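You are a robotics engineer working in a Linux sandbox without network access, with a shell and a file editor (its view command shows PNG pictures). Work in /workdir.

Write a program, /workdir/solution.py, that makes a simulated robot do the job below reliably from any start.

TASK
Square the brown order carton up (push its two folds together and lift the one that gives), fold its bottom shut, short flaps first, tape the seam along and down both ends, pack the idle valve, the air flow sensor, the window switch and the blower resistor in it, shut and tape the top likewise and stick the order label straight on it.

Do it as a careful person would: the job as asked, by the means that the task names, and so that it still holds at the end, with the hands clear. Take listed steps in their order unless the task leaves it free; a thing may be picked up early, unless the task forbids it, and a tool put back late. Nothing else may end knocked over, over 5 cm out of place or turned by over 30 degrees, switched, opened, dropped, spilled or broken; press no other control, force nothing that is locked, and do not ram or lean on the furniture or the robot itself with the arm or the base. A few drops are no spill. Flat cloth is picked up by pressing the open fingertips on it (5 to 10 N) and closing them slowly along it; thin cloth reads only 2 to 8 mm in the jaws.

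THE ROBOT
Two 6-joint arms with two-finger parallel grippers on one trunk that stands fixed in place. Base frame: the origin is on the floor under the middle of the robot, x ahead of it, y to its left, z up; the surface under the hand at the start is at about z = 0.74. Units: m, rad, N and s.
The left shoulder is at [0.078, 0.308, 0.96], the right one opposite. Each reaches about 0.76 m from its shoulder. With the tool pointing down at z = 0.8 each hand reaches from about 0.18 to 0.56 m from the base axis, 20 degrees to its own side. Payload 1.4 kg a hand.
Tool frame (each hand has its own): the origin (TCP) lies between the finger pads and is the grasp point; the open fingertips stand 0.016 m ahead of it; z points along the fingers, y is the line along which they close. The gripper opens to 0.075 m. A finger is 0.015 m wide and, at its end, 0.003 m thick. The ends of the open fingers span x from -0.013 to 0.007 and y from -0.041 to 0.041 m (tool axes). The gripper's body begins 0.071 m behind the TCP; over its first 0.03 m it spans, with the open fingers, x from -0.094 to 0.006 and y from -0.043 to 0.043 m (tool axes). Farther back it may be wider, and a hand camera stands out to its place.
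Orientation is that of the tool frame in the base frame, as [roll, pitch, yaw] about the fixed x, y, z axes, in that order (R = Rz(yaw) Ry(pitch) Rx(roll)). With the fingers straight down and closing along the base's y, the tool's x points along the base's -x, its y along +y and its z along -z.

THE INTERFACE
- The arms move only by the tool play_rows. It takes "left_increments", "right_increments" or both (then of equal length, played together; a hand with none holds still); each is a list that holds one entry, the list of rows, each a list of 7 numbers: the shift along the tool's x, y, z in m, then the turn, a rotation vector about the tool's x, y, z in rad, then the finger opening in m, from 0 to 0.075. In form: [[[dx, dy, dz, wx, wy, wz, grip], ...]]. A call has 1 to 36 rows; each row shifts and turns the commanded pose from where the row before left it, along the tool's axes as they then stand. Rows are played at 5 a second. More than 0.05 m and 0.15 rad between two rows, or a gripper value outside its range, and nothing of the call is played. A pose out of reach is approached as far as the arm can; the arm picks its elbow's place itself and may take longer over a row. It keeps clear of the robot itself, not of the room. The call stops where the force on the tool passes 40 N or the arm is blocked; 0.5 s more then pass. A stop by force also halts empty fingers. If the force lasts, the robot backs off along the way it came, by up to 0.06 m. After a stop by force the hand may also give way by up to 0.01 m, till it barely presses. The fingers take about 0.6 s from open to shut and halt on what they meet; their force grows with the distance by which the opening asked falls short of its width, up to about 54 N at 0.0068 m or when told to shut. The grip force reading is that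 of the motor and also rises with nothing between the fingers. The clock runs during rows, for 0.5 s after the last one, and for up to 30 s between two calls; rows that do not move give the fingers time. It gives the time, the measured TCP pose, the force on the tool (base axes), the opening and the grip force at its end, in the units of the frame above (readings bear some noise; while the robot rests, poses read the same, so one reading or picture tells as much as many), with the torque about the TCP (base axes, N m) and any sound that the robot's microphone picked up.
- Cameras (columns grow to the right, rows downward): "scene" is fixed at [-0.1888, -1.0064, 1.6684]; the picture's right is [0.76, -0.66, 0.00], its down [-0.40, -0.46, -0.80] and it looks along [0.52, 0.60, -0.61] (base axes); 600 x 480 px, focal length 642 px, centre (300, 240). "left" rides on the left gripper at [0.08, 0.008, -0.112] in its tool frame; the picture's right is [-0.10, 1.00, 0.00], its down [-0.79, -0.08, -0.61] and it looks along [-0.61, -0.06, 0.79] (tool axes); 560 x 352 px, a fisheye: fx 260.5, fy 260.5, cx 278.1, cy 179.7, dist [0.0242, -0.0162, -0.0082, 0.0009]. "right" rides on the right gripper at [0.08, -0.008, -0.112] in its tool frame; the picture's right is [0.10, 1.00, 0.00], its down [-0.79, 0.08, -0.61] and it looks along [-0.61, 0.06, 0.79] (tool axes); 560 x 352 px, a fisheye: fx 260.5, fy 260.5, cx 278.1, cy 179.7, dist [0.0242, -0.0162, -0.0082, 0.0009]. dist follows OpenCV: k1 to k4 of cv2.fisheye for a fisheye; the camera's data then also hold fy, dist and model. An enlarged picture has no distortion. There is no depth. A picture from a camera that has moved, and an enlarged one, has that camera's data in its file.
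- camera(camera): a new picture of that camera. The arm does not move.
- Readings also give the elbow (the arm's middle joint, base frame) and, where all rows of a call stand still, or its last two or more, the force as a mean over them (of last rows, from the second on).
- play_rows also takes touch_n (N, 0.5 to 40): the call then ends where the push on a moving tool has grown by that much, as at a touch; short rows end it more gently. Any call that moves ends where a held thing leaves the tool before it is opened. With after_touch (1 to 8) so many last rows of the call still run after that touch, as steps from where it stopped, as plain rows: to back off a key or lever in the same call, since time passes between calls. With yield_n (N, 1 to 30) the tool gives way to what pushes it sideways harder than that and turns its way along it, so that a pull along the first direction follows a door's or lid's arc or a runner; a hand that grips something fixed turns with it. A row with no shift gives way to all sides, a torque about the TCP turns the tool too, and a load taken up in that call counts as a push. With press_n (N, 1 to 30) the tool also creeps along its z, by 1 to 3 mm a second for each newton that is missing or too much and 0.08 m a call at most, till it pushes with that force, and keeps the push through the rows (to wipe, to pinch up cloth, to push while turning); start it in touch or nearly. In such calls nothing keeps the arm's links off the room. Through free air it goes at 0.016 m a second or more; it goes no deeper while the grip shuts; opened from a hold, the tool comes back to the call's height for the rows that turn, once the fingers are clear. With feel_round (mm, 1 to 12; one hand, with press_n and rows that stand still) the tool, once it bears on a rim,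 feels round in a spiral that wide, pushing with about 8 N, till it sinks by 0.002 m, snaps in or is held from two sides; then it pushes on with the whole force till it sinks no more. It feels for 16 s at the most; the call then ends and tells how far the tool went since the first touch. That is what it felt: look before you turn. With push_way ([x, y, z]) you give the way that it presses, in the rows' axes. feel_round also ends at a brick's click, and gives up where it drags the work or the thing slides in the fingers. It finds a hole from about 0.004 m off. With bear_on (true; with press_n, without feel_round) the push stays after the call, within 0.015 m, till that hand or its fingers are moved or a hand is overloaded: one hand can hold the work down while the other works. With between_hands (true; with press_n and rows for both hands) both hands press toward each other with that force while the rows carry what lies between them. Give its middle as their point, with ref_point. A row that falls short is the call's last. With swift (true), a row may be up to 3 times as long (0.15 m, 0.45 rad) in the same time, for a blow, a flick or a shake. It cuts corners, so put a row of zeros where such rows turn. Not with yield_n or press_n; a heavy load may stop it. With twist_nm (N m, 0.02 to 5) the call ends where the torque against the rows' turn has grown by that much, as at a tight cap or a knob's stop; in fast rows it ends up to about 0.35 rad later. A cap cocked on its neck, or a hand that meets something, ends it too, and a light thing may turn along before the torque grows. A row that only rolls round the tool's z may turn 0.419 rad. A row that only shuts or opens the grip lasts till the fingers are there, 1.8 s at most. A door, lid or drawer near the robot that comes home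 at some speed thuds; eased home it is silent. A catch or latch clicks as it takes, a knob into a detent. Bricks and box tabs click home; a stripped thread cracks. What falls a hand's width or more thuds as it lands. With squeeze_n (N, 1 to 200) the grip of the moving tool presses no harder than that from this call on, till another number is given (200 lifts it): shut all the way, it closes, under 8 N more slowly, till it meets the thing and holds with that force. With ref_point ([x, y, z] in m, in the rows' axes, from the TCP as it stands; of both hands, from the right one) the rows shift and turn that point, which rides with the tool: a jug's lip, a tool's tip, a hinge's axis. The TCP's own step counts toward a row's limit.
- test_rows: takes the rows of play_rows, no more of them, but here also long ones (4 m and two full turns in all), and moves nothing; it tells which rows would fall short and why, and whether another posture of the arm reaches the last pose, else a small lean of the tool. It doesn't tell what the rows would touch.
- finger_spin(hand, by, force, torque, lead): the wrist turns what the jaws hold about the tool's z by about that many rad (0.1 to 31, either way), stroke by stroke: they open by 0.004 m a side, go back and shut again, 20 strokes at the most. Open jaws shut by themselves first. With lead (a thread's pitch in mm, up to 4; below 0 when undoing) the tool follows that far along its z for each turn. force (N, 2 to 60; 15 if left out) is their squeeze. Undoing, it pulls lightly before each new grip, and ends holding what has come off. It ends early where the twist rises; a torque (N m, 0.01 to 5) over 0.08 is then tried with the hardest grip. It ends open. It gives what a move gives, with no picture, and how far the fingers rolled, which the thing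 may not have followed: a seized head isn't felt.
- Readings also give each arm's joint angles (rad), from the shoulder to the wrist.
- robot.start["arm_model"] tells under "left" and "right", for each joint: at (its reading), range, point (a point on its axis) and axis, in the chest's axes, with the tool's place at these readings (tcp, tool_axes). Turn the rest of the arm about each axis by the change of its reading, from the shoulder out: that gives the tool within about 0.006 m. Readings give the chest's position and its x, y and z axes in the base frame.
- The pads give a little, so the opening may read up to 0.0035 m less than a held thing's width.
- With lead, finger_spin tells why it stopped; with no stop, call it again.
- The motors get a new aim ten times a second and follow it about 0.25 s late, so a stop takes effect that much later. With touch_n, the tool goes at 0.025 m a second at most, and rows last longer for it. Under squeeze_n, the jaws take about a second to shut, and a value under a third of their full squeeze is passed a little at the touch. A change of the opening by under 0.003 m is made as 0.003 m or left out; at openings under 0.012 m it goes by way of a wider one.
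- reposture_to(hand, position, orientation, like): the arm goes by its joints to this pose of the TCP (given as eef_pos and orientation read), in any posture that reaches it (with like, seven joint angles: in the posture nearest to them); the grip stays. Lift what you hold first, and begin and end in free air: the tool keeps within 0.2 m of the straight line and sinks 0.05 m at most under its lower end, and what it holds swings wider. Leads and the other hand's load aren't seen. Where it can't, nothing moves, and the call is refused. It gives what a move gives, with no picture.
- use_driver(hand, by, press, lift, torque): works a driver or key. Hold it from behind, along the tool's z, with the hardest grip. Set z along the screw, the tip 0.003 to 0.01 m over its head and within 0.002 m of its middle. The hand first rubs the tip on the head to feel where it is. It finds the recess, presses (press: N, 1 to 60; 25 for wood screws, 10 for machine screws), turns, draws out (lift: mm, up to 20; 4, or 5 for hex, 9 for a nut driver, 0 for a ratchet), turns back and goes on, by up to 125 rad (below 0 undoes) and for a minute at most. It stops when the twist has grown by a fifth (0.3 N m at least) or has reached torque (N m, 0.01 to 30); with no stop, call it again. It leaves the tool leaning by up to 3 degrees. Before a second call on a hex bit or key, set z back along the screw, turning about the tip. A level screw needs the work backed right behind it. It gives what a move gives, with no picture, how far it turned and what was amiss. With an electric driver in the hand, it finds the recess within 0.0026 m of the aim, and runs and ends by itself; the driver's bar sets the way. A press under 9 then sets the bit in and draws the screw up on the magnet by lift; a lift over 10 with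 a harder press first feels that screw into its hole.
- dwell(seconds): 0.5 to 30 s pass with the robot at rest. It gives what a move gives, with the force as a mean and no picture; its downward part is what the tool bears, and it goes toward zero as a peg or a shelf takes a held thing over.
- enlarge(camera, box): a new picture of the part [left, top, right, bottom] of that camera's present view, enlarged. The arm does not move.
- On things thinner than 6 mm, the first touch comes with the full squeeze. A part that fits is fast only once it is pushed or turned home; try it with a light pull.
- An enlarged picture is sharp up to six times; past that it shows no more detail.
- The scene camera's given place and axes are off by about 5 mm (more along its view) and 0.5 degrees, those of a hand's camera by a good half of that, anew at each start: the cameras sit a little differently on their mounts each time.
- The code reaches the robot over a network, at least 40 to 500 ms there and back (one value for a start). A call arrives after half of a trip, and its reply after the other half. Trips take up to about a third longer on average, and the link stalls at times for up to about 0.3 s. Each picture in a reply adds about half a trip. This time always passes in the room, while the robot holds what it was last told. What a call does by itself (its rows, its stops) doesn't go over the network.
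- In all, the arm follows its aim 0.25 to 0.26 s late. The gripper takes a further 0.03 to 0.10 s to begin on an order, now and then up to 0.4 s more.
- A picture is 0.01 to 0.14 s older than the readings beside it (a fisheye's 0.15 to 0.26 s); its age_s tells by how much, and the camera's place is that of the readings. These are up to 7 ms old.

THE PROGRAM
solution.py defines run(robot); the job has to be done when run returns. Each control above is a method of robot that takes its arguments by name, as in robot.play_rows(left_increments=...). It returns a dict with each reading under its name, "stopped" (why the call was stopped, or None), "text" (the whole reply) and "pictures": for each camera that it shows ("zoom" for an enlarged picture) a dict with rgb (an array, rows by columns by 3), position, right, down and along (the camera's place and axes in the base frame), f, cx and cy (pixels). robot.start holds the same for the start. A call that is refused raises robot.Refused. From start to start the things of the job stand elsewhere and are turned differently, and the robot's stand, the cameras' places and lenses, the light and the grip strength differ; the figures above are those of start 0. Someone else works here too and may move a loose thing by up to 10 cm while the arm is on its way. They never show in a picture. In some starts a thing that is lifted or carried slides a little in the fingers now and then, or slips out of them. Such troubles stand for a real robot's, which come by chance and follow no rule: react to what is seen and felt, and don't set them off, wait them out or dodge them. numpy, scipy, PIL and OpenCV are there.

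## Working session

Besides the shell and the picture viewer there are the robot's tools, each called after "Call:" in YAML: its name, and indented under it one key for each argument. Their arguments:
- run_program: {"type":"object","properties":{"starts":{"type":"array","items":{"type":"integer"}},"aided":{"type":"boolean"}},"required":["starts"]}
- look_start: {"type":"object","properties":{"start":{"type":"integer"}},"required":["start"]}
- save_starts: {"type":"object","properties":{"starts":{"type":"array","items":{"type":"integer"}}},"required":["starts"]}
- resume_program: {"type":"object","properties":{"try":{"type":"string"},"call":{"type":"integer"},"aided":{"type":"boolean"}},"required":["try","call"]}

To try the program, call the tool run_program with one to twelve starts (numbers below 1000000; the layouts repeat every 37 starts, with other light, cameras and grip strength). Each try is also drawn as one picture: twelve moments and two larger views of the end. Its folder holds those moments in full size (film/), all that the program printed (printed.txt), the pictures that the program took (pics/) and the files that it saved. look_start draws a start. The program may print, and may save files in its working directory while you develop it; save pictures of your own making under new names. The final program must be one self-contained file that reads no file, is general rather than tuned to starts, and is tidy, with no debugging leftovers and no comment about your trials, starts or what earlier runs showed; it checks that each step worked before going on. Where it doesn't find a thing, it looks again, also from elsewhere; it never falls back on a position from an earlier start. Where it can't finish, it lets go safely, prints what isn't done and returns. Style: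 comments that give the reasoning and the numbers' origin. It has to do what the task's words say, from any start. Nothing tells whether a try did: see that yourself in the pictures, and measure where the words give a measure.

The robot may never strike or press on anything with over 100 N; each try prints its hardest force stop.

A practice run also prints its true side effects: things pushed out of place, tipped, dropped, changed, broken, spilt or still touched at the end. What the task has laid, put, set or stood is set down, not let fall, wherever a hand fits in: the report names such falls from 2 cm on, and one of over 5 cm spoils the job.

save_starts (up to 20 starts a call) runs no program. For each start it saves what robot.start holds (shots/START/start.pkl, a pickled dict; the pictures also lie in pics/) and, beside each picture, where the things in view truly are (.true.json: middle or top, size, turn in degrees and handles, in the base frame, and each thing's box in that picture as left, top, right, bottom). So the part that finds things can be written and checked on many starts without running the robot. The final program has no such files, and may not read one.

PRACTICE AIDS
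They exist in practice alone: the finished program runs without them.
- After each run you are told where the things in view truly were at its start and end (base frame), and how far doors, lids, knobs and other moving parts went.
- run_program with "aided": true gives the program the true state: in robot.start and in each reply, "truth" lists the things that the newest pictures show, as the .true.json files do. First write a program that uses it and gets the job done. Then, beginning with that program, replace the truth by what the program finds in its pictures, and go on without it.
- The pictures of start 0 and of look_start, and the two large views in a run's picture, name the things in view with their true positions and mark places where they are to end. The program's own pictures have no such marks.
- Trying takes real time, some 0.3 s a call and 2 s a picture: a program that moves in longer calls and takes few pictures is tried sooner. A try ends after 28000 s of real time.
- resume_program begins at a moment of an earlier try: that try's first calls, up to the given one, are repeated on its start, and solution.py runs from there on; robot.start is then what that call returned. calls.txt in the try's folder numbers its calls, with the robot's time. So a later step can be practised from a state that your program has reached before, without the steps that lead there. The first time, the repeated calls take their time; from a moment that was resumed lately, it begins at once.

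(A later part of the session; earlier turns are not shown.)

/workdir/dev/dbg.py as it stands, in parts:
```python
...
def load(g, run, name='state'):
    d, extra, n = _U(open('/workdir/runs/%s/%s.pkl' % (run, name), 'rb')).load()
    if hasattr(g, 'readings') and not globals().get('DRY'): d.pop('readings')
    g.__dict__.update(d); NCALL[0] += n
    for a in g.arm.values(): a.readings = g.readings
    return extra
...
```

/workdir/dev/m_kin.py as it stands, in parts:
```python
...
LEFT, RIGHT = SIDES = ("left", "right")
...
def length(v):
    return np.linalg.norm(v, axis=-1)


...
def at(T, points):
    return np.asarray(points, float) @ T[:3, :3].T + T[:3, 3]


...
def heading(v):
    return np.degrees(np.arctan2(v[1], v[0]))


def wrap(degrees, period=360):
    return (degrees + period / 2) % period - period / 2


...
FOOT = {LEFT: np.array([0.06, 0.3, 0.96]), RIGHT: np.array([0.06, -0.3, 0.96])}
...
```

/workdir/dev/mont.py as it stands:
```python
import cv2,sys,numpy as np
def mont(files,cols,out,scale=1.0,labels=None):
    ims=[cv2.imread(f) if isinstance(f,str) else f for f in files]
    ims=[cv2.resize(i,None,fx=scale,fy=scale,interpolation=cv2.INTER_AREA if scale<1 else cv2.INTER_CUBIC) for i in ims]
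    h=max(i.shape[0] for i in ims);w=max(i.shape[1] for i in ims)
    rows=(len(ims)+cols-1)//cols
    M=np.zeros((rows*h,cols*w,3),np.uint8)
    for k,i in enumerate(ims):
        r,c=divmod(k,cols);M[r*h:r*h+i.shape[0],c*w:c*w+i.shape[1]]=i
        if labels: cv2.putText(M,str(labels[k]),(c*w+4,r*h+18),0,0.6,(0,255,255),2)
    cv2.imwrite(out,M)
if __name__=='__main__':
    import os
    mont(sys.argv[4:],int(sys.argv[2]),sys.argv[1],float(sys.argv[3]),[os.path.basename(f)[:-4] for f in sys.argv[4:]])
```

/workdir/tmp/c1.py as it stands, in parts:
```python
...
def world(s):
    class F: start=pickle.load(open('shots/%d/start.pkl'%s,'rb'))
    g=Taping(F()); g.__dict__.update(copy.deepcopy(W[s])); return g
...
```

```bash
cd /workdir && cat dev/dbg.py dev/x_fold.py dev/dry.py dev/stubs.py dev/guard.py dev/last.sh dev/seen.sh dev/p.sh; ls; ls runs | tail -30; cat tmp/c1.py | head -40
```

```text
import pickle, time
np.set_printoptions(precision=4, suppress=True, linewidth=200)
TRUTH = {}
_call0 = Arms.call
NCALL = [0]
def _take(r):
    for t in r.get('truth', []): TRUTH[t['name'].replace('brown order carton ', '')] = t
def _call(self, control, **a):
    r = _call0(self, control, **a); NCALL[0] += 1
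    _take(r)
    if control in ('play_rows', 'dwell'):
        for l in r['text'].split('\n'):
            if l.strip() and not l.startswith(('clock', 'left_', 'right_', 'chest', 'left joints', 'right joints', 'truth', 'stops so far')): print('   >> [%d]' % NCALL[0], l[:200])
    return r
Arms.call = _call
_init0 = Arms.__init__
def _init(self, robot):
    _take(robot.start)
    if 'left_eef_pos' not in robot.start: robot.start.update(robot.dwell(seconds=.5)); NCALL[0] += 1
    _init0(self, robot)
Arms.__init__ = _init
def rep(g, h, tag=''):
    a = g.arm[h]; m = a.tool; c = a.aim
    print(tag, h, 'err', ((at(m, a.push_at) - at(c, a.push_at)) @ (g.carton.frame[:3,:3] if hasattr(g,'carton') else np.eye(3)) * 1000).round(), 'F', a.force, 'gap', a.gap)
def cam(g, c): return g.call('camera', camera=c)['pictures'][c]
def fproj(p, P):
    d = np.asarray(P) - p['position']; x, y, z = d @ p['right'], d @ p['down'], d @ p['along']
    if p.get('model') != 'fisheye': return np.stack([x / z * p['f'] + p['cx'], y / z * p['f'] + p['cy']], -1)
    r = np.hypot(x, y) + 1e-12; t = np.arctan2(r, z); k = p['dist']
    t = t * (1 + k[0] * t**2 + k[1] * t**4 + k[2] * t**6 + k[3] * t**8)
    return np.stack([x / r * t * p['f'] + p['cx'], y / r * t * p['fy'] + p['cy']], -1)
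_SC = []
def zoomat(g, P, w=150):
    if not _SC: _SC.append(cam(g, 'scene'))
    c = np.clip(fproj(_SC[0], P), [w / 2, w * .4], [600 - w / 2, 480 - w * .4])
    return g.call('enlarge', camera='scene', box=[int(b) for b in (c[0] - w / 2, c[1] - w * .4, c[0] + w / 2, c[1] + w * .4)])['pictures']['zoom']
def hzoom(g, h, P, w=200):
    c = np.clip(fproj(cam(g, h), P), [w / 2, w * .4], [560 - w / 2, 352 - w * .4])
    return g.call('enlarge', camera=h, box=[int(b) for b in (c[0] - w / 2, c[1] - w * .4, c[0] + w / 2, c[1] + w * .4)])['pictures']['zoom']
def angles(g, c='scene'):
    TRUTH.clear(); cam(g, c)
    short = lambda k: ''.join(w[0] for w in k.split())
    t = TRUTH.get('inside', {})
    print('   t=%.1f' % g.readings['clock'], ' '.join('%s=%.0f' % (short(k), t['now']) for k, t in sorted(TRUTH.items(), key=lambda x: x[0].split()[::-1]) if 'now' in t and abs(t['now'])>2.5 and 'wall' not in k), t.get('top'), t.get('yaw'))
class _P(pickle.Pickler):
    def persistent_id(self, o):
        if isinstance(o, type) and o.__module__ == Arms.__module__: return o.__name__
class _U(pickle.Unpickler):
    def persistent_load(self, n): return globals()[n]
def save(g, name='state', **extra):
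    _P(open(name + '.pkl', 'wb')).dump(({k: v for k, v in g.__dict__.items() if k not in ('robot', 'patches')}, extra, NCALL[0])); print('SAVED', name, 'after call', NCALL[0], 't=%.0f' % g.readings['clock'])
def load(g, run, name='state'):
    d, extra, n = _U(open('/workdir/runs/%s/%s.pkl' % (run, name), 'rb')).load()
    if hasattr(g, 'readings') and not globals().get('DRY'): d.pop('readings')
    g.__dict__.update(d); NCALL[0] += n
    for a in g.arm.values(): a.readings = g.readings
    return extra
def box_true(g,guess=None):
    """box frame from the truth of whatever is in view: origin mid walls, x along, z bottom->top"""
    TRUTH.clear()
    for c in ('scene','left','right'): cam(g,c)
    short = lambda k: ''.join(w[0] for w in k.split())
    print('   t=%.1f' % g.readings['clock'], ' '.join('%s=%.0f' % (short(k), t['now']) for k, t in sorted(TRUTH.items(), key=lambda x: x[0].split()[::-1]) if 'now' in t and abs(t['now'])>2.5 and k not in ('back wall','right wall')),end='')
    return box_of(TRUTH)
def box_of(TRUTH):
    M={'left wall':None}
    A=[];B=[]
    for w,(x,y,h) in {'front':(0,.085,.0505),'back':(0,-.085,.0505),'left':(-.12,0,.0465),'right':(.12,0,.0465)}.items():
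        if w+' wall' in TRUTH: A.append([x,y,0]);B.append(TRUTH[w+' wall']['centre'])
        for e,s in (('bottom',-1),('top',1)):
            k='%s %s flap'%(w,e)
            if k in TRUTH: A.append([x,y,s*h]);B.append(TRUTH[k]['pivot'])
    A=np.array(A,float);B=np.array(B)
    if len(A)<3: return None
    R=Rotation.align_vectors(B-B.mean(0),A-A.mean(0))[0].as_matrix();T=pose(B.mean(0)-R@A.mean(0),R)
    print('  box',T[:3,3].round(3),'yaw %.1f'%heading(T[:3,0]),'z',T[:3,2].round(2))
    return T
def dumpviews(views,name):
    pickle.dump([{k:v for k,v in w.__dict__.items() if k in ('name','rgb','frame','focal','centre','radii','hidden','joints')} for w in views],open(name+'.pkl','wb'))
def loadviews(f):
    out=[]
    for d in pickle.load(open(f,'rb')):
        v=object.__new__(View); v.__dict__.update(d); v.all_rays=np.float32(v.rays(np.indices(v.rgb.shape[:2])[::-1].transpose(1,2,0))); v.read_colours(); out.append(v)
    return out
def overlay(v,solids,k=2,col=(0,255,0),o=None):
    if o is None: o=cv2.resize(v.rgb[...,::-1],None,fx=k,fy=k,interpolation=cv2.INTER_CUBIC)
    for c in solids:
        c=c.corners() if hasattr(c,'half') else c
        E=[(i,i|j) for i in range(8) for j in (1,2,4) if not i&j] if len(c)==8 else [(i,(i+2)%len(c)) for i in range(len(c))]
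        for i,j in E: cv2.polylines(o,[np.int32(((v.project(np.linspace(c[i],c[j],12))+.5)*k-.5)*16)],False,col,1,cv2.LINE_AA,4)
    return o
def crop(o,v,P,w,k=2):
    c=v.project(P)*k; return cv2.getRectSubPix(o,(w,w),(float(c[0]),float(c[1])))
import sys
DRY='dry' in sys.argv[0]
def say(*a,**k): print(*a,file=sys.stderr if DRY else sys.stdout,**k)
def show(side,way,w,tag=''):
    say(tag,[tuple(int(v) for v in np.degrees([np.pi-q[1:4].sum(),q[4],q[5]]).round()) for q in inverse(side,np.array(way))[0]])
def why(g,side,way,boxes,opening=None):
    out=[]
    for k,T in enumerate(way):
        q,room=inverse(side,T); c,r=body_balls(side,q,g.arm[side].grip if opening is None else opening,g.arm[side].load)
        bx=boxes[k] if isinstance(boxes[0],list) else boxes
        D=np.array([b.distance(c)-r for b in bx]+[g.gaps(side,q,[],opening)[1]])[:,2:]; i,j=np.unravel_index(D.argmin(),D.shape)
        out.append('room %.2f box%d ball%d %.0f'%(room,i,j+2,1000*D.min()))
    say(' | '.join(out))
def note(g,side,way,costs): show(side,way,0,sys._getframe(1).f_code.co_name+' '+side+str(np.round(costs,2)))
TRACE=True
def trace(g,side,tag,short=0):
    if TRACE:
        a=g.arm[side]; print('  ',side[0],tag,'err',((at(a.tool,a.push_at)-at(a.aim,a.push_at))*1000).round(),a.force.round(),end=''); None if short else angles(g) if TRACE>1 else print()
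def truth_line():
    short = lambda k: ''.join(w[0] for w in k.split())
    return ' '.join('%s=%.0f' % (short(k), t['now']) for k, t in sorted(TRUTH.items(), key=lambda x: x[0].split()[::-1]) if 'now' in t and abs(t['now'])>2.5 and k not in ('back wall','right wall'))
def seen(g,views,c,match):
    B=box_of(TRUTH)
    print('  seen [%d] t=%.0f match %.3f'%(NCALL[0],g.readings['clock'],match),c.middle.round(3),'yaw %.1f shear %.1f'%(heading(c.frame[:3,0]),c.shear),'moved',((c.middle-g.carton.middle)*1000).round()[:2],'| true',truth_line(),*([] if B is None else [((c.middle-B[:3,3])*1000).round(),wrap(heading(c.frame[:3,0])-heading(B[:3,0]),180).round(1)])); TRUTH.clear()
    cv2.imwrite('seen%04d.jpg'%NCALL[0],np.hstack([overlay(v,c.boxes(),1) for v in views]))
def seen_gun(g,views,match):
    t=TRUTH.get('red tape gun'); print('  gun match %.2f'%match,g.gun[:3,3].round(3),*([((g.gun[:3,3]-t['centre'])*1000).round(),round(wrap(heading(g.gun[:3,0])-t['yaw']),1)] if t else []))
    if len(views)<5: cv2.imwrite('seen%04d.jpg'%NCALL[0],np.hstack([overlay(v,[at(g.gun,s) for s in GUN_SHAPE],1) for v in views]))
def gun_error(g):
    if DRY: return
    a=g.arm[RIGHT]; G=a.tool@inv(g.gun_hold); TRUTH.clear(); cam(g,'scene'); t=TRUTH.get('red tape gun'); C=g.carton.frame
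    print('  [%d] gap %.4f roller'%(NCALL[0],a.gap),(at(inv(C)@G,ROLLER)*1000).round(),'F',(a.force@C[:3,:3]).round(),'gun-true',((G[:3,3]-t['centre'])*1000).round() if t else None,truth_line(),end=''); box_of(TRUTH) is None and print()
    zoomat(g,at(G,ROLLER),150)
"""dry.py [starts|all] [-v]: run solution.py on a purely kinematic robot with perception stubbed"""
import os; os.environ['OMP_NUM_THREADS']=os.environ['OPENBLAS_NUM_THREADS']='1'
import pickle,sys,io,contextlib,traceback,time,copy,signal,multiprocessing as mp
src=open('/workdir/solution.py').read(); src=src[:src.index('import os as _os')] if 'import os as _os' in src else src
exec(compile(src,'/workdir/solution.py','exec'))
W=_U(open('/workdir/dev/worlds.pkl','rb')).load()
LOG=[];CLOCK=[0]
def call(self,control,**a):
    CLOCK[0]+=a.get('seconds',0)+.3+sum([.5+.2*len(a[k][0]) for k in a if k.endswith('increments')][:1]); self.readings['clock']=CLOCK[0]
    for h,arm in self.arm.items():
        T=forward(h,arm.q-arm.unread(arm.q)); self.readings[h+'_eef_pos']=T[:3,3]; self.readings[h+'_orientation']=Rotation.from_matrix(T[:3,:3]).as_euler('xyz'); self.readings[h+'_finger_gap']=arm.grip
    return dict(self.readings,stopped=None,text='heard: rip, rip',pictures=dict(self.robot.start['pictures'],zoom=self.robot.start['pictures']['scene']))
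Arms.call=call; save=lambda g,name='',**k:LOG.append('[%s]'%name); TRACE=0
trace=rep=angles=zoomat=hzoom=lambda *a,**k:None
def note(g,side,way,costs): LOG.append('%s%s %.1f'%(sys._getframe(1).f_code.co_name[:6],side[0].upper(),min(costs)))
play0=Arms.play
def play(self,paths,**k):
    for h,p in paths.items():
        q,m=inverse(h,forward(h,np.array(p)))
        if m.min()<.0: LOG.append('LOW(%s %s %.2f)'%([f.name for f in traceback.extract_stack() if f.name not in ('play','line','stay','go')][-1],h[0],m.min()))
    return play0(self,paths,**k)
Arms.play=play
exec(open('/workdir/dev/stubs.py').read())
def one(s):
    class Fake:
        start=pickle.load(open('/workdir/shots/%d/start.pkl'%s,'rb')); world=copy.deepcopy(W[s])
        class Refused(Exception): pass
    LOG.clear();CLOCK[0]=41;t=time.time();out=io.StringIO();signal.signal(signal.SIGALRM,lambda *a:1/0);signal.alarm(500)
    try:
        with contextlib.redirect_stdout(out): run(Fake())
        end='ok'
    except Failed as e: end='FAILED '+str(e)+' in '+'>'.join(f.name for f in traceback.extract_tb(e.__traceback__)[2:])
    except Exception: end=traceback.format_exc()[-700:]
    signal.alarm(0)
    log=LOG if '-v' in sys.argv else [l for l in LOG if not l.split()[-1].replace('.','').replace('-','').isdigit() and l[0]!='[' or l[0]!='[' and float(l.split()[-1])>float(os.environ.get('OVER',2))]
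    return '%d: %s => %s (sim %.0f cpu %.0f)'%(s,', '.join(log),end,CLOCK[0],time.time()-t)+('\n'+out.getvalue() if '-p' in sys.argv else '')
if __name__=='__main__':
    a=[x for x in sys.argv[1:] if x[0]!='-']; starts=range(37) if a==['all'] else [int(x) for x in a] or [12]
    with mp.Pool(2) as p:
        for r in p.imap(one,starts): print(r,flush=True)
def _find_all(self):
    self.__dict__.update(self.robot.world); self.eye=W['eye']; self.on_table=within(self.outline,GROUND)>.004
    for h,q in zip(SIDES,TOUR[-1]): self.arm[h].q=q.copy(); self.arm[h].grip=0; self.arm[h].sent=forward(h,q)
    self.wait(.5)
Finding.find_all=_find_all
Finding.look=lambda self,side:None
def _find_carton(self,shear=0,**k): self.carton.folded.update(k); self.expect(self.carton); self.view_carton(0)
Finding.find_carton=_find_carton
Finding.find_gun=lambda self,views:True
import os as _os, sys as _sys, threading as _th
def _kill():
    print('WATCHDOG'); _sys.stdout.flush(); _os._exit(3)
_t = _th.Timer(float(globals().get('LIMIT', 900)), _kill); _t.daemon = True; _t.start()
#!/bin/bash
# last.sh [pattern] [cols] [scale] [tailN] : montage of the newest run's pictures
cd /workdir; d=${D:-$(ls -d runs/* | sort -V | tail -1)}; python3 dev/mont.py ${O:-tmp/a.png} ${2:-3} ${3:-1} $(ls $d/pics/*.png | sort -V | grep -v /000_ | grep -E "${1:-.}" | tail -${4:-12}); echo $d
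#!/bin/bash
# seen.sh [tailN] [scale]
cd /workdir; d=${D:-$(ls -d runs/* | sort -V | tail -1)}
python3 - "$d" "${1:-3}" "${2:-1}" "${3:-seen*}" <<'P'
import sys,glob,cv2,numpy as np
I=[cv2.imread(f) for f in sorted(glob.glob(sys.argv[1]+'/'+sys.argv[4]+'.jpg'))[-int(sys.argv[2]):]];w=max(i.shape[1] for i in I)
o=np.vstack([np.pad(i,((0,0),(0,w-i.shape[1]),(0,0))) for i in I]);k=float(sys.argv[3]);cv2.imwrite('tmp/a.png',cv2.resize(o,None,fx=k,fy=k,interpolation=cv2.INTER_AREA))
P
#!/bin/bash
cd /workdir; d=${D:-$(ls -d runs/* | sort -V | tail -1)}; cat $d/printed.txt
__pycache__
dev
pics
runs
shots
solution.py
start0
tmp
050_start20
050_start23
050_start3
050_start30
050_start7
051_start12
051_start30
051_start7
052_start12
052_start30
052_start7
053_start12
054_start12
055_start12
056_start12
057_start1
057_start30
058_start12
059_start1
059_start30
060_start1
061_start1
062_start1
063_start1
063_start30
063_start7
064_start1
065_start1
066_start1
067_start1
import os; os.environ['OMP_NUM_THREADS']='1'
MODS=open('dev/mods').read().split();exec(open('dev/off.py').read())
import copy
W=_U(open('dev/worlds.pkl','rb')).load()
def world(s):
    class F: start=pickle.load(open('shots/%d/start.pkl'%s,'rb'))
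    g=Taping(F()); g.__dict__.update(copy.deepcopy(W[s])); return g
if __name__=='__main__':
  for s in range(37):
    g=world(s); flat=g.flat
    c=Carton(flat @ pose((0, -WALL / 2, (SHORT + CARD) / 2), rot(X, 90)), WALL + FLAP); g.expect(c)
    edge=max(SIDES,key=lambda e:c.crease(e)[2,3])
    holds=grid((-.04,0,.04),range(-70,71,5),(1,-1)); out=[]
    for lean in (0,-10,-20):
        r=[]
        for side in SIDES:
            T=astride(holds,c,edge,0,lean,FLAP-.028)
            cost=np.maximum(g.strain(side,T,g.boxes('carton')+c.boxes(**{edge:180}),opening=.04,alone=True)[1],g.strain(side,pose(.04*c.frame[:3,2])@T,g.boxes('carton'),opening=.04,alone=True)[1]); k=cost.argmin()
            r.append((round(cost[k],1),side[0],int((cost<1).sum()),int(holds[k,1])))
        out.append('%.1f %s n%d t%d'%min(r))
    print(s,c.middle[:2].round(2),round(heading(flat[:3,0])),' | '.join(out))
```

View /workdir/start0/pics/000_scene.png

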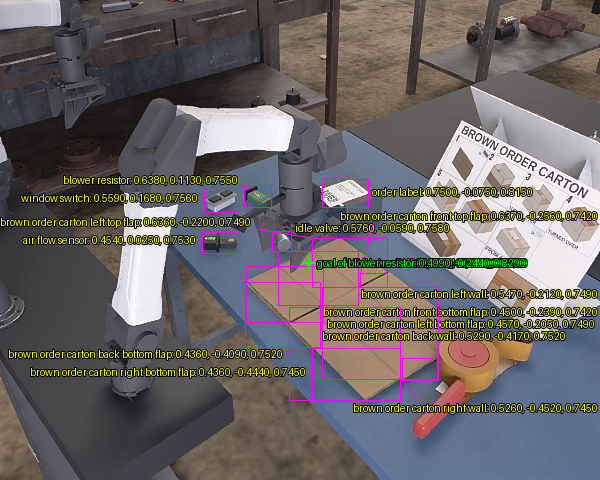

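```bash
cd /workdir && ls runs/067_start1 runs/067_start1/film; python3 - <<'P'
import json,glob
for f in glob.glob('shots/1/**/*scene*.true.json',recursive=True):
    for t in json.load(open(f)) if isinstance(json.load(open(f)),list) else json.load(open(f))['things']:
        if 'carton' not in t['name'] or 'inside' in t['name']: print(t)
P
```

```text
runs/067_start1:
calls.txt
film
film.png
pics
placed.pkl
printed.txt
seen0264.jpg
seen0272.jpg
seen0290.jpg
seen0307.jpg
seen0320.jpg
shoved.pkl
solution.py
upright.pkl

runs/067_start1/film:
00_456s.png
01_486s.png
02_486s.png
03_512s.png
04_545s.png
05_545s.png
06_557s.png
07_557s.png
08_582s.png
09_613s.png
10_613s.png
11_625s.png
{'name': 'idle valve', 'centre': [0.513, 0.012, 0.759], 'size': [0.07, 0.049, 0.036], 'yaw': -91.0, 'tilt': 0, 'foot_top_z': [0.741, 0.777], 'box': [255, 165, 279, 198]}
{'name': 'brown order carton inside', 'top': [0.414, -0.214, 0.829], 'size': [0.228, 0.158], 'yaw': -92.0}
{'name': 'air flow sensor', 'centre': [0.324, -0.033, 0.754], 'size': [0.078, 0.05, 0.026], 'yaw': 9.0, 'tilt': 0, 'foot_top_z': [0.741, 0.767], 'box': [167, 213, 203, 238]}
{'name': 'window switch', 'centre': [0.33, 0.112, 0.756], 'size': [0.078, 0.04, 0.031], 'yaw': 68.0, 'tilt': 0, 'foot_top_z': [0.741, 0.772], 'box': [160, 161, 182, 191]}
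{'name': 'blower resistor', 'centre': [0.428, 0.127, 0.756], 'size': [0.07, 0.044, 0.03], 'yaw': 120.0, 'tilt': 0, 'foot_top_z': [0.741, 0.771]}
{'name': 'order label', 'centre': [0.618, 0.024, 0.816], 'size': [0.076, 0.114, 0.0], 'yaw': -92.0, 'tilt': 0, 'foot_top_z': [0.815, 0.817], 'box': [276, 128, 337, 164]}
```

View /workdir/runs/067_start1/film/11_625s.png

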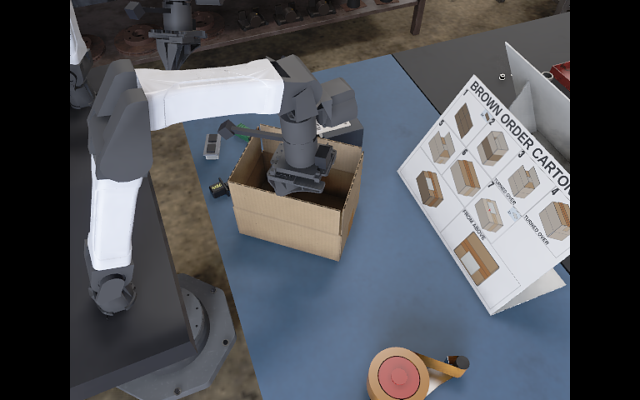

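```bash
cd /workdir && cat tmp/worlds3.py; cat dev/off.py; cat > tmp/k1.py <<'P'
exec(open('tmp/c1.py').read().split("if __name__")[0])
for s in range(37):
    g=world(s)
    print(s,' | '.join('%.2f %.2f y%d r%.2f'%(*b.frame[:2,3],wrap(heading(b.frame[:3,0]),180),length(b.frame[:2,3]-FOOT[LEFT][:2])) for b in g.solids['parts']),'label %.2f %.2f y%d rL%.2f rR%.2f'%(*g.label[:2,3],heading(g.label[:3,0]),*[length(at(g.label,(-.05,0,0))[:2]-FOOT[h][:2]) for h in SIDES]))
P
python3 tmp/k1.py
```

```text
MODS=open('dev/mods').read().split()+['lay'];exec(open('dev/off.py').read())
import re
W=_U(open('dev/worlds.pkl','rb')).load()
for f in sorted(glob.glob('runs/*/found.pkl')):
    try: d=_U(open(f,'rb')).load()[0]
    except Exception as e: continue
    s=int(re.search(r'start(\d+)',f)[1])%37
    W[s]={k:x for k,x in d.items() if k not in ('on_table','eye','arm','readings')};W[s]['real']=True
for s in range(37):
    w=W[s];F=w['solids']['sheet'][1].frame
    w['solids']['parts']=sorted(w['solids']['parts'],key=lambda b:length(b.frame[:3,3]-FOOT[LEFT]))[:4]
    if w.get('real'): continue
    w['outline']=at(F,[[.03,-.55,0],[.03,.68,0],[-.65,.68,0],[-.65,-.55,0]])[:,:2]
    if 'gun' not in w or w['gun'][0,0]<.3:
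        w['gun']=pose((*(at(w['flat'],.085*X)-.33*F[:3,1]+.06*F[:3,0])[:2],w['table']+GUN_HALF),F[:3,:3]@rot(Z,10));w['solids']['gun']=gun_boxes(w['gun'])
print([s for s in range(37) if W[s].get('real')])
_P(open('dev/worlds.pkl','wb')).dump(W)
import sys,pickle,json,cv2,glob
sys.path.insert(0,'/workdir/dev')
from mont import mont
for _m in globals().get('MODS',('m_kin','m_arm','dbg')): exec(compile(open('/workdir/dev/%s.py'%_m).read(),_m,'exec'))
def loadpic(f):
    p=json.load(open(f[:-3]+'json'));p['rgb']=cv2.imread(f)[...,::-1].copy()
    for k in ('position','right','down','along'): p[k]=np.array(p[k])
    return p
def rect(p,T,xr,yr,r,grid=.02):
    B,A=np.meshgrid(np.arange(yr[1],yr[0],-r),np.arange(*xr,r),indexing='ij')
    uv=fproj(p,at(T,np.stack([A,B,A*0],-1))).astype('f')
    o=cv2.remap(p['rgb'][...,::-1].copy(),uv[...,0],uv[...,1],cv2.INTER_CUBIC)
    if grid:
        for a in np.arange(*yr,grid):
            y=int((yr[1]-a)/r);cv2.line(o,(0,y),(o.shape[1],y),(0,255,255),1);cv2.putText(o,'%d'%round(a*100),(0,y-2),0,.4,(255,255,255))
        for a in np.arange(*xr,grid):
            y=int((a-xr[0])/r);cv2.line(o,(y,0),(y,o.shape[0]),(0,255,255),1);cv2.putText(o,'%d'%round(a*100),(y+2,o.shape[0]-4),0,.4,(255,255,255))
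    return o
0 0.45 0.03 y-38 r0.48 | 0.56 0.17 y5 r0.52 | 0.64 0.11 y-88 r0.61 | 0.58 -0.06 y62 r0.63 label 0.75 -0.07 y-8 rL0.74 rR0.68
1 0.32 0.12 y69 r0.32 | 0.42 0.13 y-60 r0.40 | 0.32 -0.03 y8 r0.42 | 0.51 0.02 y87 r0.53 label 0.61 0.03 y-1 rL0.57 rR0.60
2 0.33 0.13 y-13 r0.31 | 0.43 0.21 y-17 r0.38 | 0.36 0.06 y-7 r0.39 | 0.46 -0.02 y13 r0.51 label 0.56 0.06 y3 rL0.51 rR0.58
3 0.41 0.06 y46 r0.43 | 0.35 -0.08 y29 r0.48 | 0.48 -0.09 y-38 r0.58 | 0.64 -0.01 y39 r0.66 label 0.65 -0.14 y-14 rL0.69 rR0.57
4 0.39 0.04 y-66 r0.42 | 0.54 0.00 y74 r0.57 | 0.49 -0.15 y-7 r0.63 | 0.68 -0.27 y-59 r0.85 label 0.66 -0.15 y-11 rL0.70 rR0.57
5 0.32 -0.05 y-4 r0.44 | 0.47 0.12 y18 r0.45 | 0.57 0.06 y51 r0.56 | 0.49 -0.06 y-64 r0.56 label 0.67 -0.11 y21 rL0.71 rR0.59
6 0.37 0.13 y66 r0.35 | 0.35 0.02 y-9 r0.40 | 0.32 -0.05 y8 r0.44 | 0.45 0.06 y86 r0.46 label 0.57 -0.02 y-36 rL0.55 rR0.56
7 0.43 0.04 y-23 r0.46 | 0.55 0.06 y78 r0.55 | 0.49 -0.08 y-1 r0.58 | 0.59 -0.10 y-73 r0.66 label 0.75 -0.04 y-10 rL0.72 rR0.70
8 0.40 0.16 y-18 r0.37 | 0.40 0.05 y-74 r0.42 | 0.50 0.11 y58 r0.48 | 0.59 0.12 y-78 r0.56 label 0.64 0.00 y0 rL0.61 rR0.61
9 0.34 0.30 y6 r0.28 | 0.34 0.07 y17 r0.37 | 0.44 0.30 y-77 r0.38 | 0.45 0.14 y79 r0.43 label 0.58 0.20 y-4 rL0.48 rR0.69
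10 0.36 0.13 y-34 r0.34 | 0.47 0.16 y74 r0.43 | 0.37 -0.02 y50 r0.45 | 0.49 0.04 y-5 r0.50 label 0.61 0.08 y30 rL0.56 rR0.62
11 0.32 0.29 y-7 r0.26 | 0.34 0.12 y76 r0.33 | 0.43 0.25 y-24 r0.37 | 0.43 0.14 y37 r0.40 label 0.58 0.15 y35 rL0.51 rR0.64
12 0.22 0.35 y85 r0.16 | 0.26 0.28 y-5 r0.20 | 0.33 0.40 y46 r0.29 | 0.48 0.22 y89 r0.42 label 0.55 0.29 y11 rL0.45 rR0.73
13 0.41 0.13 y1 r0.38 | 0.45 0.23 y-26 r0.40 | 0.39 0.05 y26 r0.41 | 0.49 0.07 y-87 r0.49 label 0.65 0.15 y0 rL0.56 rR0.70
14 0.31 0.06 y-33 r0.35 | 0.27 -0.03 y86 r0.39 | 0.50 0.08 y-19 r0.49 | 0.42 -0.05 y36 r0.50 label 0.57 -0.13 y16 rL0.64 rR0.49
15 0.43 0.07 y22 r0.43 | 0.49 0.31 y47 r0.43 | 0.57 0.19 y-62 r0.52 | 0.62 0.10 y36 r0.59 label 0.72 0.21 y44 rL0.63 rR0.78
16 0.44 0.01 y-78 r0.47 | 0.39 -0.11 y4 r0.53 | 0.61 -0.05 y-11 r0.66 | 0.56 -0.15 y-23 r0.68 label 0.70 -0.19 y-14 rL0.76 rR0.60
17 0.25 0.21 y-19 r0.21 | 0.34 0.28 y51 r0.28 | 0.30 0.08 y29 r0.33 | 0.59 0.19 y-15 r0.54 label 0.46 0.34 y-13 rL0.36 rR0.74
18 0.51 0.13 y-48 r0.48 | 0.41 -0.04 y11 r0.48 | 0.54 -0.01 y74 r0.57 | 0.59 0.09 y76 r0.57 label 0.70 -0.08 y-3 rL0.70 rR0.63
19 0.32 0.13 y30 r0.31 | 0.42 0.23 y-27 r0.37 | 0.31 0.01 y20 r0.38 | 0.44 0.14 y26 r0.41 label 0.62 0.14 y15 rL0.54 rR0.67
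20 0.43 0.12 y-13 r0.41 | 0.40 0.04 y-80 r0.42 | 0.55 0.03 y-44 r0.56 | 0.63 0.19 y51 r0.58 label 0.72 0.02 y-36 rL0.67 rR0.71
21 0.35 0.17 y-18 r0.32 | 0.32 -0.00 y-75 r0.40 | 0.46 0.18 y76 r0.42 | 0.43 -0.01 y24 r0.48 label 0.58 0.06 y0 rL0.53 rR0.59
22 0.27 0.28 y54 r0.21 | 0.34 0.14 y-89 r0.32 | 0.44 0.23 y-70 r0.38 | 0.50 0.14 y50 r0.47 label 0.62 0.08 y10 rL0.56 rR0.63
23 0.31 0.11 y40 r0.31 | 0.36 0.20 y-4 r0.31 | 0.47 0.25 y2 r0.41 | 0.48 0.13 y-70 r0.45 label 0.59 0.21 y17 rL0.49 rR0.69
24 0.51 0.19 y-60 r0.46 | 0.47 0.07 y60 r0.47 | 0.56 0.03 y16 r0.57 | 0.73 0.16 y-55 r0.68 label 0.70 -0.01 y1 rL0.67 rR0.66
25 0.50 0.15 y-43 r0.46 | 0.54 0.05 y-12 r0.54 | 0.53 -0.05 y36 r0.58 | 0.72 0.11 y-88 r0.68 label 0.74 -0.05 y-38 rL0.72 rR0.70
26 0.25 0.27 y-63 r0.19 | 0.28 0.16 y80 r0.26 | 0.43 0.30 y0 r0.37 | 0.43 0.13 y66 r0.41 label 0.57 0.21 y3 rL0.47 rR0.69
27 0.36 0.38 y37 r0.31 | 0.50 0.39 y50 r0.45 | 0.51 0.23 y-71 r0.45 | 0.68 0.10 y27 r0.65 label 0.63 0.21 y4 rL0.53 rR0.73
28 0.44 0.02 y58 r0.47 | 0.53 0.11 y-30 r0.51 | 0.56 -0.02 y-54 r0.59 | 0.70 0.14 y-39 r0.66 label 0.73 -0.01 y-17 rL0.69 rR0.69
29 0.47 0.13 y73 r0.44 | 0.47 0.01 y-20 r0.50 | 0.60 0.06 y1 r0.59 | 0.76 -0.13 y-77 r0.82 label 0.76 0.04 y-37 rL0.70 rR0.76
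30 0.33 0.39 y57 r0.29 | 0.36 0.16 y-84 r0.34 | 0.44 0.28 y7 r0.38 | 0.51 0.17 y13 r0.47 label 0.58 0.31 y16 rL0.47 rR0.75
31 0.38 0.03 y39 r0.42 | 0.47 0.12 y-12 r0.45 | 0.48 -0.00 y60 r0.51 | 0.65 -0.16 y-23 r0.75 label 0.59 0.01 y-19 rL0.55 rR0.59
32 0.33 0.04 y65 r0.38 | 0.30 -0.06 y-39 r0.44 | 0.47 0.01 y17 r0.50 | 0.44 -0.09 y-58 r0.55 label 0.57 -0.14 y-4 rL0.63 rR0.49
33 0.38 0.18 y52 r0.34 | 0.28 -0.06 y-12 r0.43 | 0.38 0.01 y-32 r0.43 | 0.54 0.18 y50 r0.50 label 0.59 -0.06 y0 rL0.60 rR0.53
34 0.43 0.11 y-2 r0.42 | 0.40 0.02 y35 r0.44 | 0.51 0.26 y55 r0.45 | 0.35 -0.16 y84 r0.55 label 0.65 0.08 y-13 rL0.58 rR0.67
35 0.44 0.02 y-7 r0.47 | 0.53 0.21 y-63 r0.48 | 0.53 0.10 y1 r0.52 | 0.54 -0.05 y11 r0.59 label 0.70 0.04 y23 rL0.66 rR0.68
36 0.28 0.03 y15 r0.35 | 0.44 0.17 y10 r0.41 | 0.40 0.06 y-27 r0.41 | 0.39 -0.03 y17 r0.47 label 0.63 -0.07 y35 rL0.66 rR0.57
```

```bash
cd /workdir && cat dev/lay.py; cat > tmp/k2.py <<'P'
exec(open('tmp/c1.py').read().split("if __name__")[0])
import collections
N=collections.Counter()
for s in range(37):
    T={}
    for f in glob.glob('shots/%d/**/*.true.json'%s,recursive=True):
        for t in json.load(open(f)): T[t['name']]=t
    for k in T: N[k if 'carton' not in k else 'carton']+=1
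    out=[]
    for n in ('idle valve','air flow sensor','window switch','blower resistor'):
        if n not in T: out.append('??'); continue
        c=np.array(T[n]['centre']); 
        out.append('%s '%n[0]+' '.join('%.2f/%2d'%(length((c-FOOT[h])[:2]),abs(wrap(T[n]['yaw']-heading(c-FOOT[h]),180))) for h in SIDES))
    print(s,' | '.join(out))
print(N)
P
python3 tmp/k2.py
```

```text
def layout(s):
    T={}
    for c in ('scene','left','right'):
        for t in json.load(open('/workdir/shots/%d/pics/000_%s.true.json'%(s,c)))['things']: T[t['name'].replace('brown order carton ','')]=t
    return T
def carton_true(T):
    i=T['inside']; R=rot(Z,i['yaw']); return pose(np.array(i['top'])+.0445*R[:,1]-.089*Z,R)
def drawbox(o,p,b,col=(0,255,0),k=1):
    c=fproj(p,b.corners())*k
    for i in range(8):
        for j in (1,2,4):
            if not i&j: cv2.line(o,tuple(int(v) for v in c[i]),tuple(int(v) for v in c[i|j]),col,1,cv2.LINE_AA)
def drawballs(o,p,c,r,col=(0,255,255),k=1):
    for P,q in zip(c,r):
        d=(P-p['position'])@p['along']
        if d>.02: cv2.circle(o,tuple(int(v) for v in fproj(p,P)*k),int(q/d*p['f']*k),col,1,cv2.LINE_AA)
def tri(obs):
    A=np.zeros((3,3));b=np.zeros(3)
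    for p,(u,v) in obs:
        d=unit(p['along']+p['right']*(u-p['cx'])/p['f']+p['down']*(v-p['cy'])/p['f']);M=np.eye(3)-np.outer(d,d);A+=M;b+=M@p['position']
    return np.linalg.solve(A,b)
def hitz(p,uv,z):
    d=unit(p['along']+p['right']*(uv[0]-p['cx'])/p['f']+p['down']*(uv[1]-p['cy'])/p['f']);return p['position']+d*(z-p['position'][2])/d[2]
S=lambda s:loadpic('/workdir/shots/%d/pics/000_scene.png'%s)Traceback (most recent call last):
  File "/workdir/tmp/k2.py", line 7, in <module>
    for t in json.load(open(f)): T[t['name']]=t
                                   ~^^^^^^^^
TypeError: string indices must be integers, not 'str'
```

```bash
cd /workdir && sed -i "s/json.load(open(f)): /json.load(open(f))['things']: /" tmp/k2.py && python3 tmp/k2.py; ls runs/*/found.pkl; ls runs/050_start3; cat tmp/v4.py
```

```text
0 i 0.63/83 0.57/36 | a 0.48/ 4 0.51/78 | w 0.52/19 0.68/38 | b 0.61/71 0.71/55
1 i 0.54/58 0.55/54 | a 0.42/60 0.38/36 | w 0.33/77 0.49/11 | b 0.41/34 0.56/70
2 i 0.51/52 0.49/21 | a 0.31/19 0.51/71 | w 0.39/31 0.46/57 | b 0.38/ 2 0.62/71
3 i 0.42/69 0.49/12 | a 0.48/80 0.35/11 | w 0.65/68 0.64/12 | b 0.57/ 4 0.46/66
4 i 0.85/17 0.62/62 | a 0.42/27 0.48/68 | w 0.63/39 0.46/25 | b 0.57/73 0.57/42
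5 i 0.44/48 0.36/48 | a 0.56/24 0.49/87 | w 0.56/76 0.62/15 | b 0.45/43 0.58/26
6 i 0.46/60 0.53/44 | a 0.44/63 0.36/34 | w 0.35/84 0.53/12 | b 0.40/34 0.43/56
7 i 0.55/84 0.60/32 | a 0.58/42 0.48/25 | w 0.46/11 0.50/65 | b 0.66/35 0.56/86
8 i 0.42/37 0.48/58 | a 0.37/ 4 0.57/71 | w 0.56/60 0.68/62 | b 0.48/82 0.60/16
9 i 0.43/78 0.59/31 | a 0.37/56 0.47/35 | w 0.38/77 0.71/44 | b 0.28/ 6 0.66/58
10 i 0.50/24 0.55/44 | a 0.45/84 0.42/ 7 | w 0.34/ 5 0.53/89 | b 0.43/85 0.61/26
11 i 0.26/ 5 0.64/74 | a 0.33/70 0.51/20 | w 0.40/61 0.58/11 | b 0.37/16 0.66/80
12 i 0.43/88 0.67/29 | a 0.18/64 0.68/ 5 | w 0.30/27 0.75/22 | b 0.22/ 1 0.61/75
13 i 0.49/59 0.56/51 | a 0.41/63 0.48/20 | w 0.38/28 0.55/49 | b 0.40/16 0.66/80
14 i 0.50/80 0.44/ 0 | a 0.35/10 0.44/88 | w 0.39/34 0.34/34 | b 0.49/ 7 0.58/60
15 i 0.52/50 0.71/73 | a 0.43/55 0.52/22 | w 0.43/46 0.75/ 6 | b 0.59/55 0.69/ 0
16 i 0.47/41 0.49/61 | a 0.68/18 0.53/39 | w 0.53/55 0.38/25 | b 0.66/20 0.61/36
17 i 0.54/ 3 0.72/58 | a 0.33/72 0.45/27 | w 0.28/56 0.64/12 | b 0.21/ 6 0.54/88
18 i 0.57/72 0.55/42 | a 0.48/55 0.44/25 | w 0.48/27 0.62/87 | b 0.57/82 0.66/39
19 i 0.37/15 0.64/82 | a 0.38/70 0.40/30 | w 0.41/49 0.58/23 | b 0.31/64 0.50/28
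20 i 0.57/23 0.59/86 | a 0.60/65 0.75/14 | w 0.42/11 0.57/61 | b 0.44/42 0.49/56
21 i 0.32/ 5 0.55/77 | a 0.48/65 0.47/13 | w 0.40/26 0.40/56 | b 0.42/85 0.62/26
22 i 0.47/69 0.62/ 5 | a 0.32/60 0.52/31 | w 0.21/61 0.61/15 | b 0.38/61 0.65/54
23 i 0.33/ 6 0.59/70 | a 0.33/79 0.48/13 | w 0.46/48 0.61/65 | b 0.42/ 8 0.69/51
24 i 0.57/44 0.60/16 | a 0.47/89 0.55/19 | w 0.46/46 0.66/72 | b 0.68/44 0.81/89
25 i 0.58/72 0.53/ 7 | a 0.68/71 0.77/59 | w 0.46/25 0.63/89 | b 0.54/14 0.59/49
26 i 0.41/89 0.57/16 | a 0.26/66 0.51/16 | w 0.19/55 0.60/44 | b 0.37/ 0 0.70/58
27 i 0.45/38 0.82/ 7 | a 0.31/23 0.74/28 | w 0.45/62 0.69/58 | b 0.65/44 0.74/ 6
28 i 0.59/22 0.57/84 | a 0.51/ 8 0.62/71 | w 0.47/85 0.50/17 | b 0.66/25 0.78/73
29 i 0.82/45 0.72/89 | a 0.59/26 0.65/31 | w 0.50/13 0.52/58 | b 0.44/84 0.59/26
30 i 0.46/21 0.65/40 | a 0.33/53 0.55/44 | w 0.38/11 0.69/48 | b 0.28/40 0.74/ 9
31 i 0.75/14 0.61/36 | a 0.42/79 0.45/ 7 | w 0.45/10 0.59/58 | b 0.51/84 0.51/24
32 i 0.38/69 0.43/14 | a 0.44/17 0.34/83 | w 0.50/53 0.51/19 | b 0.55/13 0.43/87
33 i 0.50/64 0.68/ 5 | a 0.43/46 0.32/59 | w 0.43/ 8 0.45/77 | b 0.34/73 0.58/ 3
34 i 0.44/75 0.46/ 6 | a 0.45/60 0.72/ 4 | w 0.55/37 0.33/59 | b 0.42/24 0.55/50
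35 i 0.59/47 0.54/15 | a 0.47/28 0.50/48 | w 0.48/52 0.70/69 | b 0.52/25 0.62/37
36 i 0.41/ 8 0.49/74 | a 0.35/67 0.39/40 | w 0.47/61 0.43/21 | b 0.41/30 0.60/39
Counter({'carton': 386, 'idle valve': 37, 'air flow sensor': 37, 'window switch': 37, 'blower resistor': 37, 'order label': 37, 'label feeder': 9, 'red tape gun': 2})
runs/051_start12/found.pkl
runs/051_start30/found.pkl
runs/051_start7/found.pkl
runs/052_start12/found.pkl
runs/052_start30/found.pkl
runs/052_start7/found.pkl
runs/057_start1/found.pkl
runs/057_start30/found.pkl
runs/059_start1/found.pkl
runs/059_start30/found.pkl
runs/063_start1/found.pkl
runs/063_start30/found.pkl
runs/063_start7/found.pkl
calls.txt
film
film.png
pics
printed.txt
solution.py
survey.pkl
views.pkl
MODS=open('dev/mods').read().split()+['lay'];exec(open('dev/off.py').read())
out=[]
for s in (12,3,23,20,7,30):
    V=loadviews('runs/050_start%d/views.pkl'%s);L=layout(s);C=carton_true(L)
    for v in V: v.hide(*body_balls(v.name,v.joints,0))
    g=object.__new__(Finding);g.table=.74;g.solids={'trunk':TRUNK};tt=[time.time()]
    for f in (lambda:g.find_table(V),lambda:g.find_flat(V,.008),lambda:g.find_sheet(V),lambda:g.find_gun(V),lambda:g.find_label(V)): f();tt.append(time.time())
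    lz=fit(patches_of(V,'paper',g.label[:3,3],.1,8),lambda x,y,a,z,l,w:[Box(g.label@standing(x,y,a,z),[-l/2,-w/2,0],[l/2,w/2,0]).corners()],np.r_[0,0,0,0,LABEL[:2]],(.004,.004,2,.006,.003,.003),40)[0];print('label',lz)
    fz=fit(patches_of(V,'card',at(g.flat,.085*X),.27,8),lambda x,y,a,z,l,w:[at(g.flat@standing(x,y,a,z),c*[l,w,1]) for c in corners_of(flat_boxes(pose()))],np.r_[0,0,0,0,1,1],(.004,.004,1,.006,.01,.01),40)[0];print('flat',fz)
    seen=lambda P:max(V,key=lambda v:v.sample(~v.hidden,P+.04*Box.SIGNS[None]).min()/length(P-v.frame[:3,3]))
    vs=[seen(g.gun[:3,3]),seen(g.label[:3,3])]
    t0=time.time();parts=g.find_parts(V);G=C@inv(g.flat)
    print(s,'t',np.diff(tt).round(1),round(time.time()-t0,1),'table %.4f true %.4f'%(g.table,L['idle valve']['foot_top_z'][0]),'gauge',(g.flat[:3,3]-C[:3,3]).round(3),'%.1f'%heading(inv(G)[:3,0]),len(g.outline))
    for nm,T in (('red tape gun',g.gun),('order label',g.label)):
        if nm in L: print('   ',nm,(((G@T)[:3,3]-L[nm]['centre'])*1000).round(),wrap(heading((G@T)[:3,0])-L[nm]['yaw'],90).round(1))
    for b in parts:
        T=G@b.frame;t=min((L[n] for n in ('idle valve','air flow sensor','window switch','blower resistor')),key=lambda t:length(T[:3,3]-t['centre']))
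        print('   ',t['name'],((T[:3,3]-t['centre'])@rot(Z,t['yaw'])*1000).round(),wrap(heading(T[:3,0])-t['yaw'],180).round(),(b.half*2000).round())
    row=[cv2.resize(crop(overlay(v,[at(g.gun,c) for c in GUN_SHAPE]+parts+g.boxes('gun','trunk')+[Box(g.label,-LABEL/2,LABEL/2)],3),v,P,w,3),(250,250),interpolation=cv2.INTER_AREA) for v,P,w in [(vs[0],g.gun[:3,3],500),(vs[1],g.label[:3,3],350)]+[(seen(b.frame[:3,3]),b.frame[:3,3],250) for b in (parts*2)[:4]]]
    out.append(np.hstack(row))
cv2.imwrite('tmp/a.png',np.vstack(out))
```

```bash
cd /workdir && timeout 300 python3 tmp/v4.py 2>&1 | grep -v "^label\|^flat\|gun match"
```

```text
12 t [0.2 0.9 0.6 1.6 0.3] 3.6 table 0.7357 true 0.7410 gauge [-0.006  0.01  -0.004] 1.8 8
    order label [ 3.  1. -1.] -0.5
    window switch [ 6.  2. -2.] -0.0 [71. 39. 28.]
    idle valve [ 0. -8. -4.] 7.0 [72. 33. 31.]
    blower resistor [-0. -2. -3.] -2.0 [71. 33. 27.]
    air flow sensor [-1.  2.  1.] 2.0 [72. 29. 29.]
3 t [0.3 1.  0.7 1.7 0.3] 3.7 table 0.7366 true 0.7430 gauge [ 0.017  0.004 -0.006] 1.4 7
    order label [-2.  1.  0.] -0.4
    window switch [ 1.  0. -3.] -0.0 [72. 31. 27.]
    idle valve [ 3. -5. -3.] 11.0 [72. 36. 30.]
    blower resistor [-3. -1. -2.] -0.0 [70. 34. 25.]
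    air flow sensor [-0.  2.  1.] 2.0 [72. 22. 28.]
23 t [0.2 1.  0.7 1.7 0.3] 3.8 table 0.7392 true 0.7420 gauge [-0.01   0.005 -0.002] 1.2 7
    order label [ 3. -1. -1.] 0.5
    window switch [ 1.  1. -1.] -2.0 [73. 31. 29.]
    blower resistor [-5.  0. -3.] -0.0 [72. 33. 26.]
    idle valve [-7. -3. -4.] 6.0 [68. 39. 30.]
    air flow sensor [-3. -1.  1.] -4.0 [72. 21. 30.]
20 t [0.3 1.  0.7 1.7 0.3] 3.7 table 0.7391 true 0.7430 gauge [-0.009  0.002 -0.003] 0.6 9
    order label [ 0.  1. -1.] 0.2
    idle valve [-5. -7. -4.] 8.0 [68. 36. 30.]
    window switch [ 2.  3. -1.] 0.0 [70. 36. 29.]
    blower resistor [-3. -0. -2.] -2.0 [71. 30. 28.]
    air flow sensor [-4. -2. -1.] -4.0 [71. 20. 26.]
7 t [0.3 1.  0.7 1.7 0.3] 3.7 table 0.7332 true 0.7380 gauge [ 0.004  0.008 -0.005] 0.7 10
    order label [-1. -1. -1.] -0.0
    idle valve [ 1. -7. -2.] 11.0 [72. 31. 32.]
    blower resistor [-0. -4. -1.] -1.0 [71. 28. 27.]
    window switch [-1.  1. -0.] -0.0 [71. 38. 32.]
    air flow sensor [-1.  0.  1.] -4.0 [71. 23. 28.]
30 t [0.3 1.  0.7 1.8 0.3] 4.1 table 0.7398 true 0.7490 gauge [ 0.003 -0.    -0.009] 0.2 9
    order label [2. 0. 0.] -0.3
    idle valve [  19. -685.   -2.] 43.0 [79. 30. 31.]
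    idle valve [  46. -663.   -3.] 43.0 [79. 33. 30.]
    idle valve [ 5. -3. -3.] 7.0 [70. 37. 30.]
    window switch [ 4.  1. -2.] -1.0 [69. 37. 28.]
    blower resistor [ 3. -0. -2.] -2.0 [68. 33. 25.]
    air flow sensor [-1. -3.  1.] -5.0 [72. 23. 29.]
```

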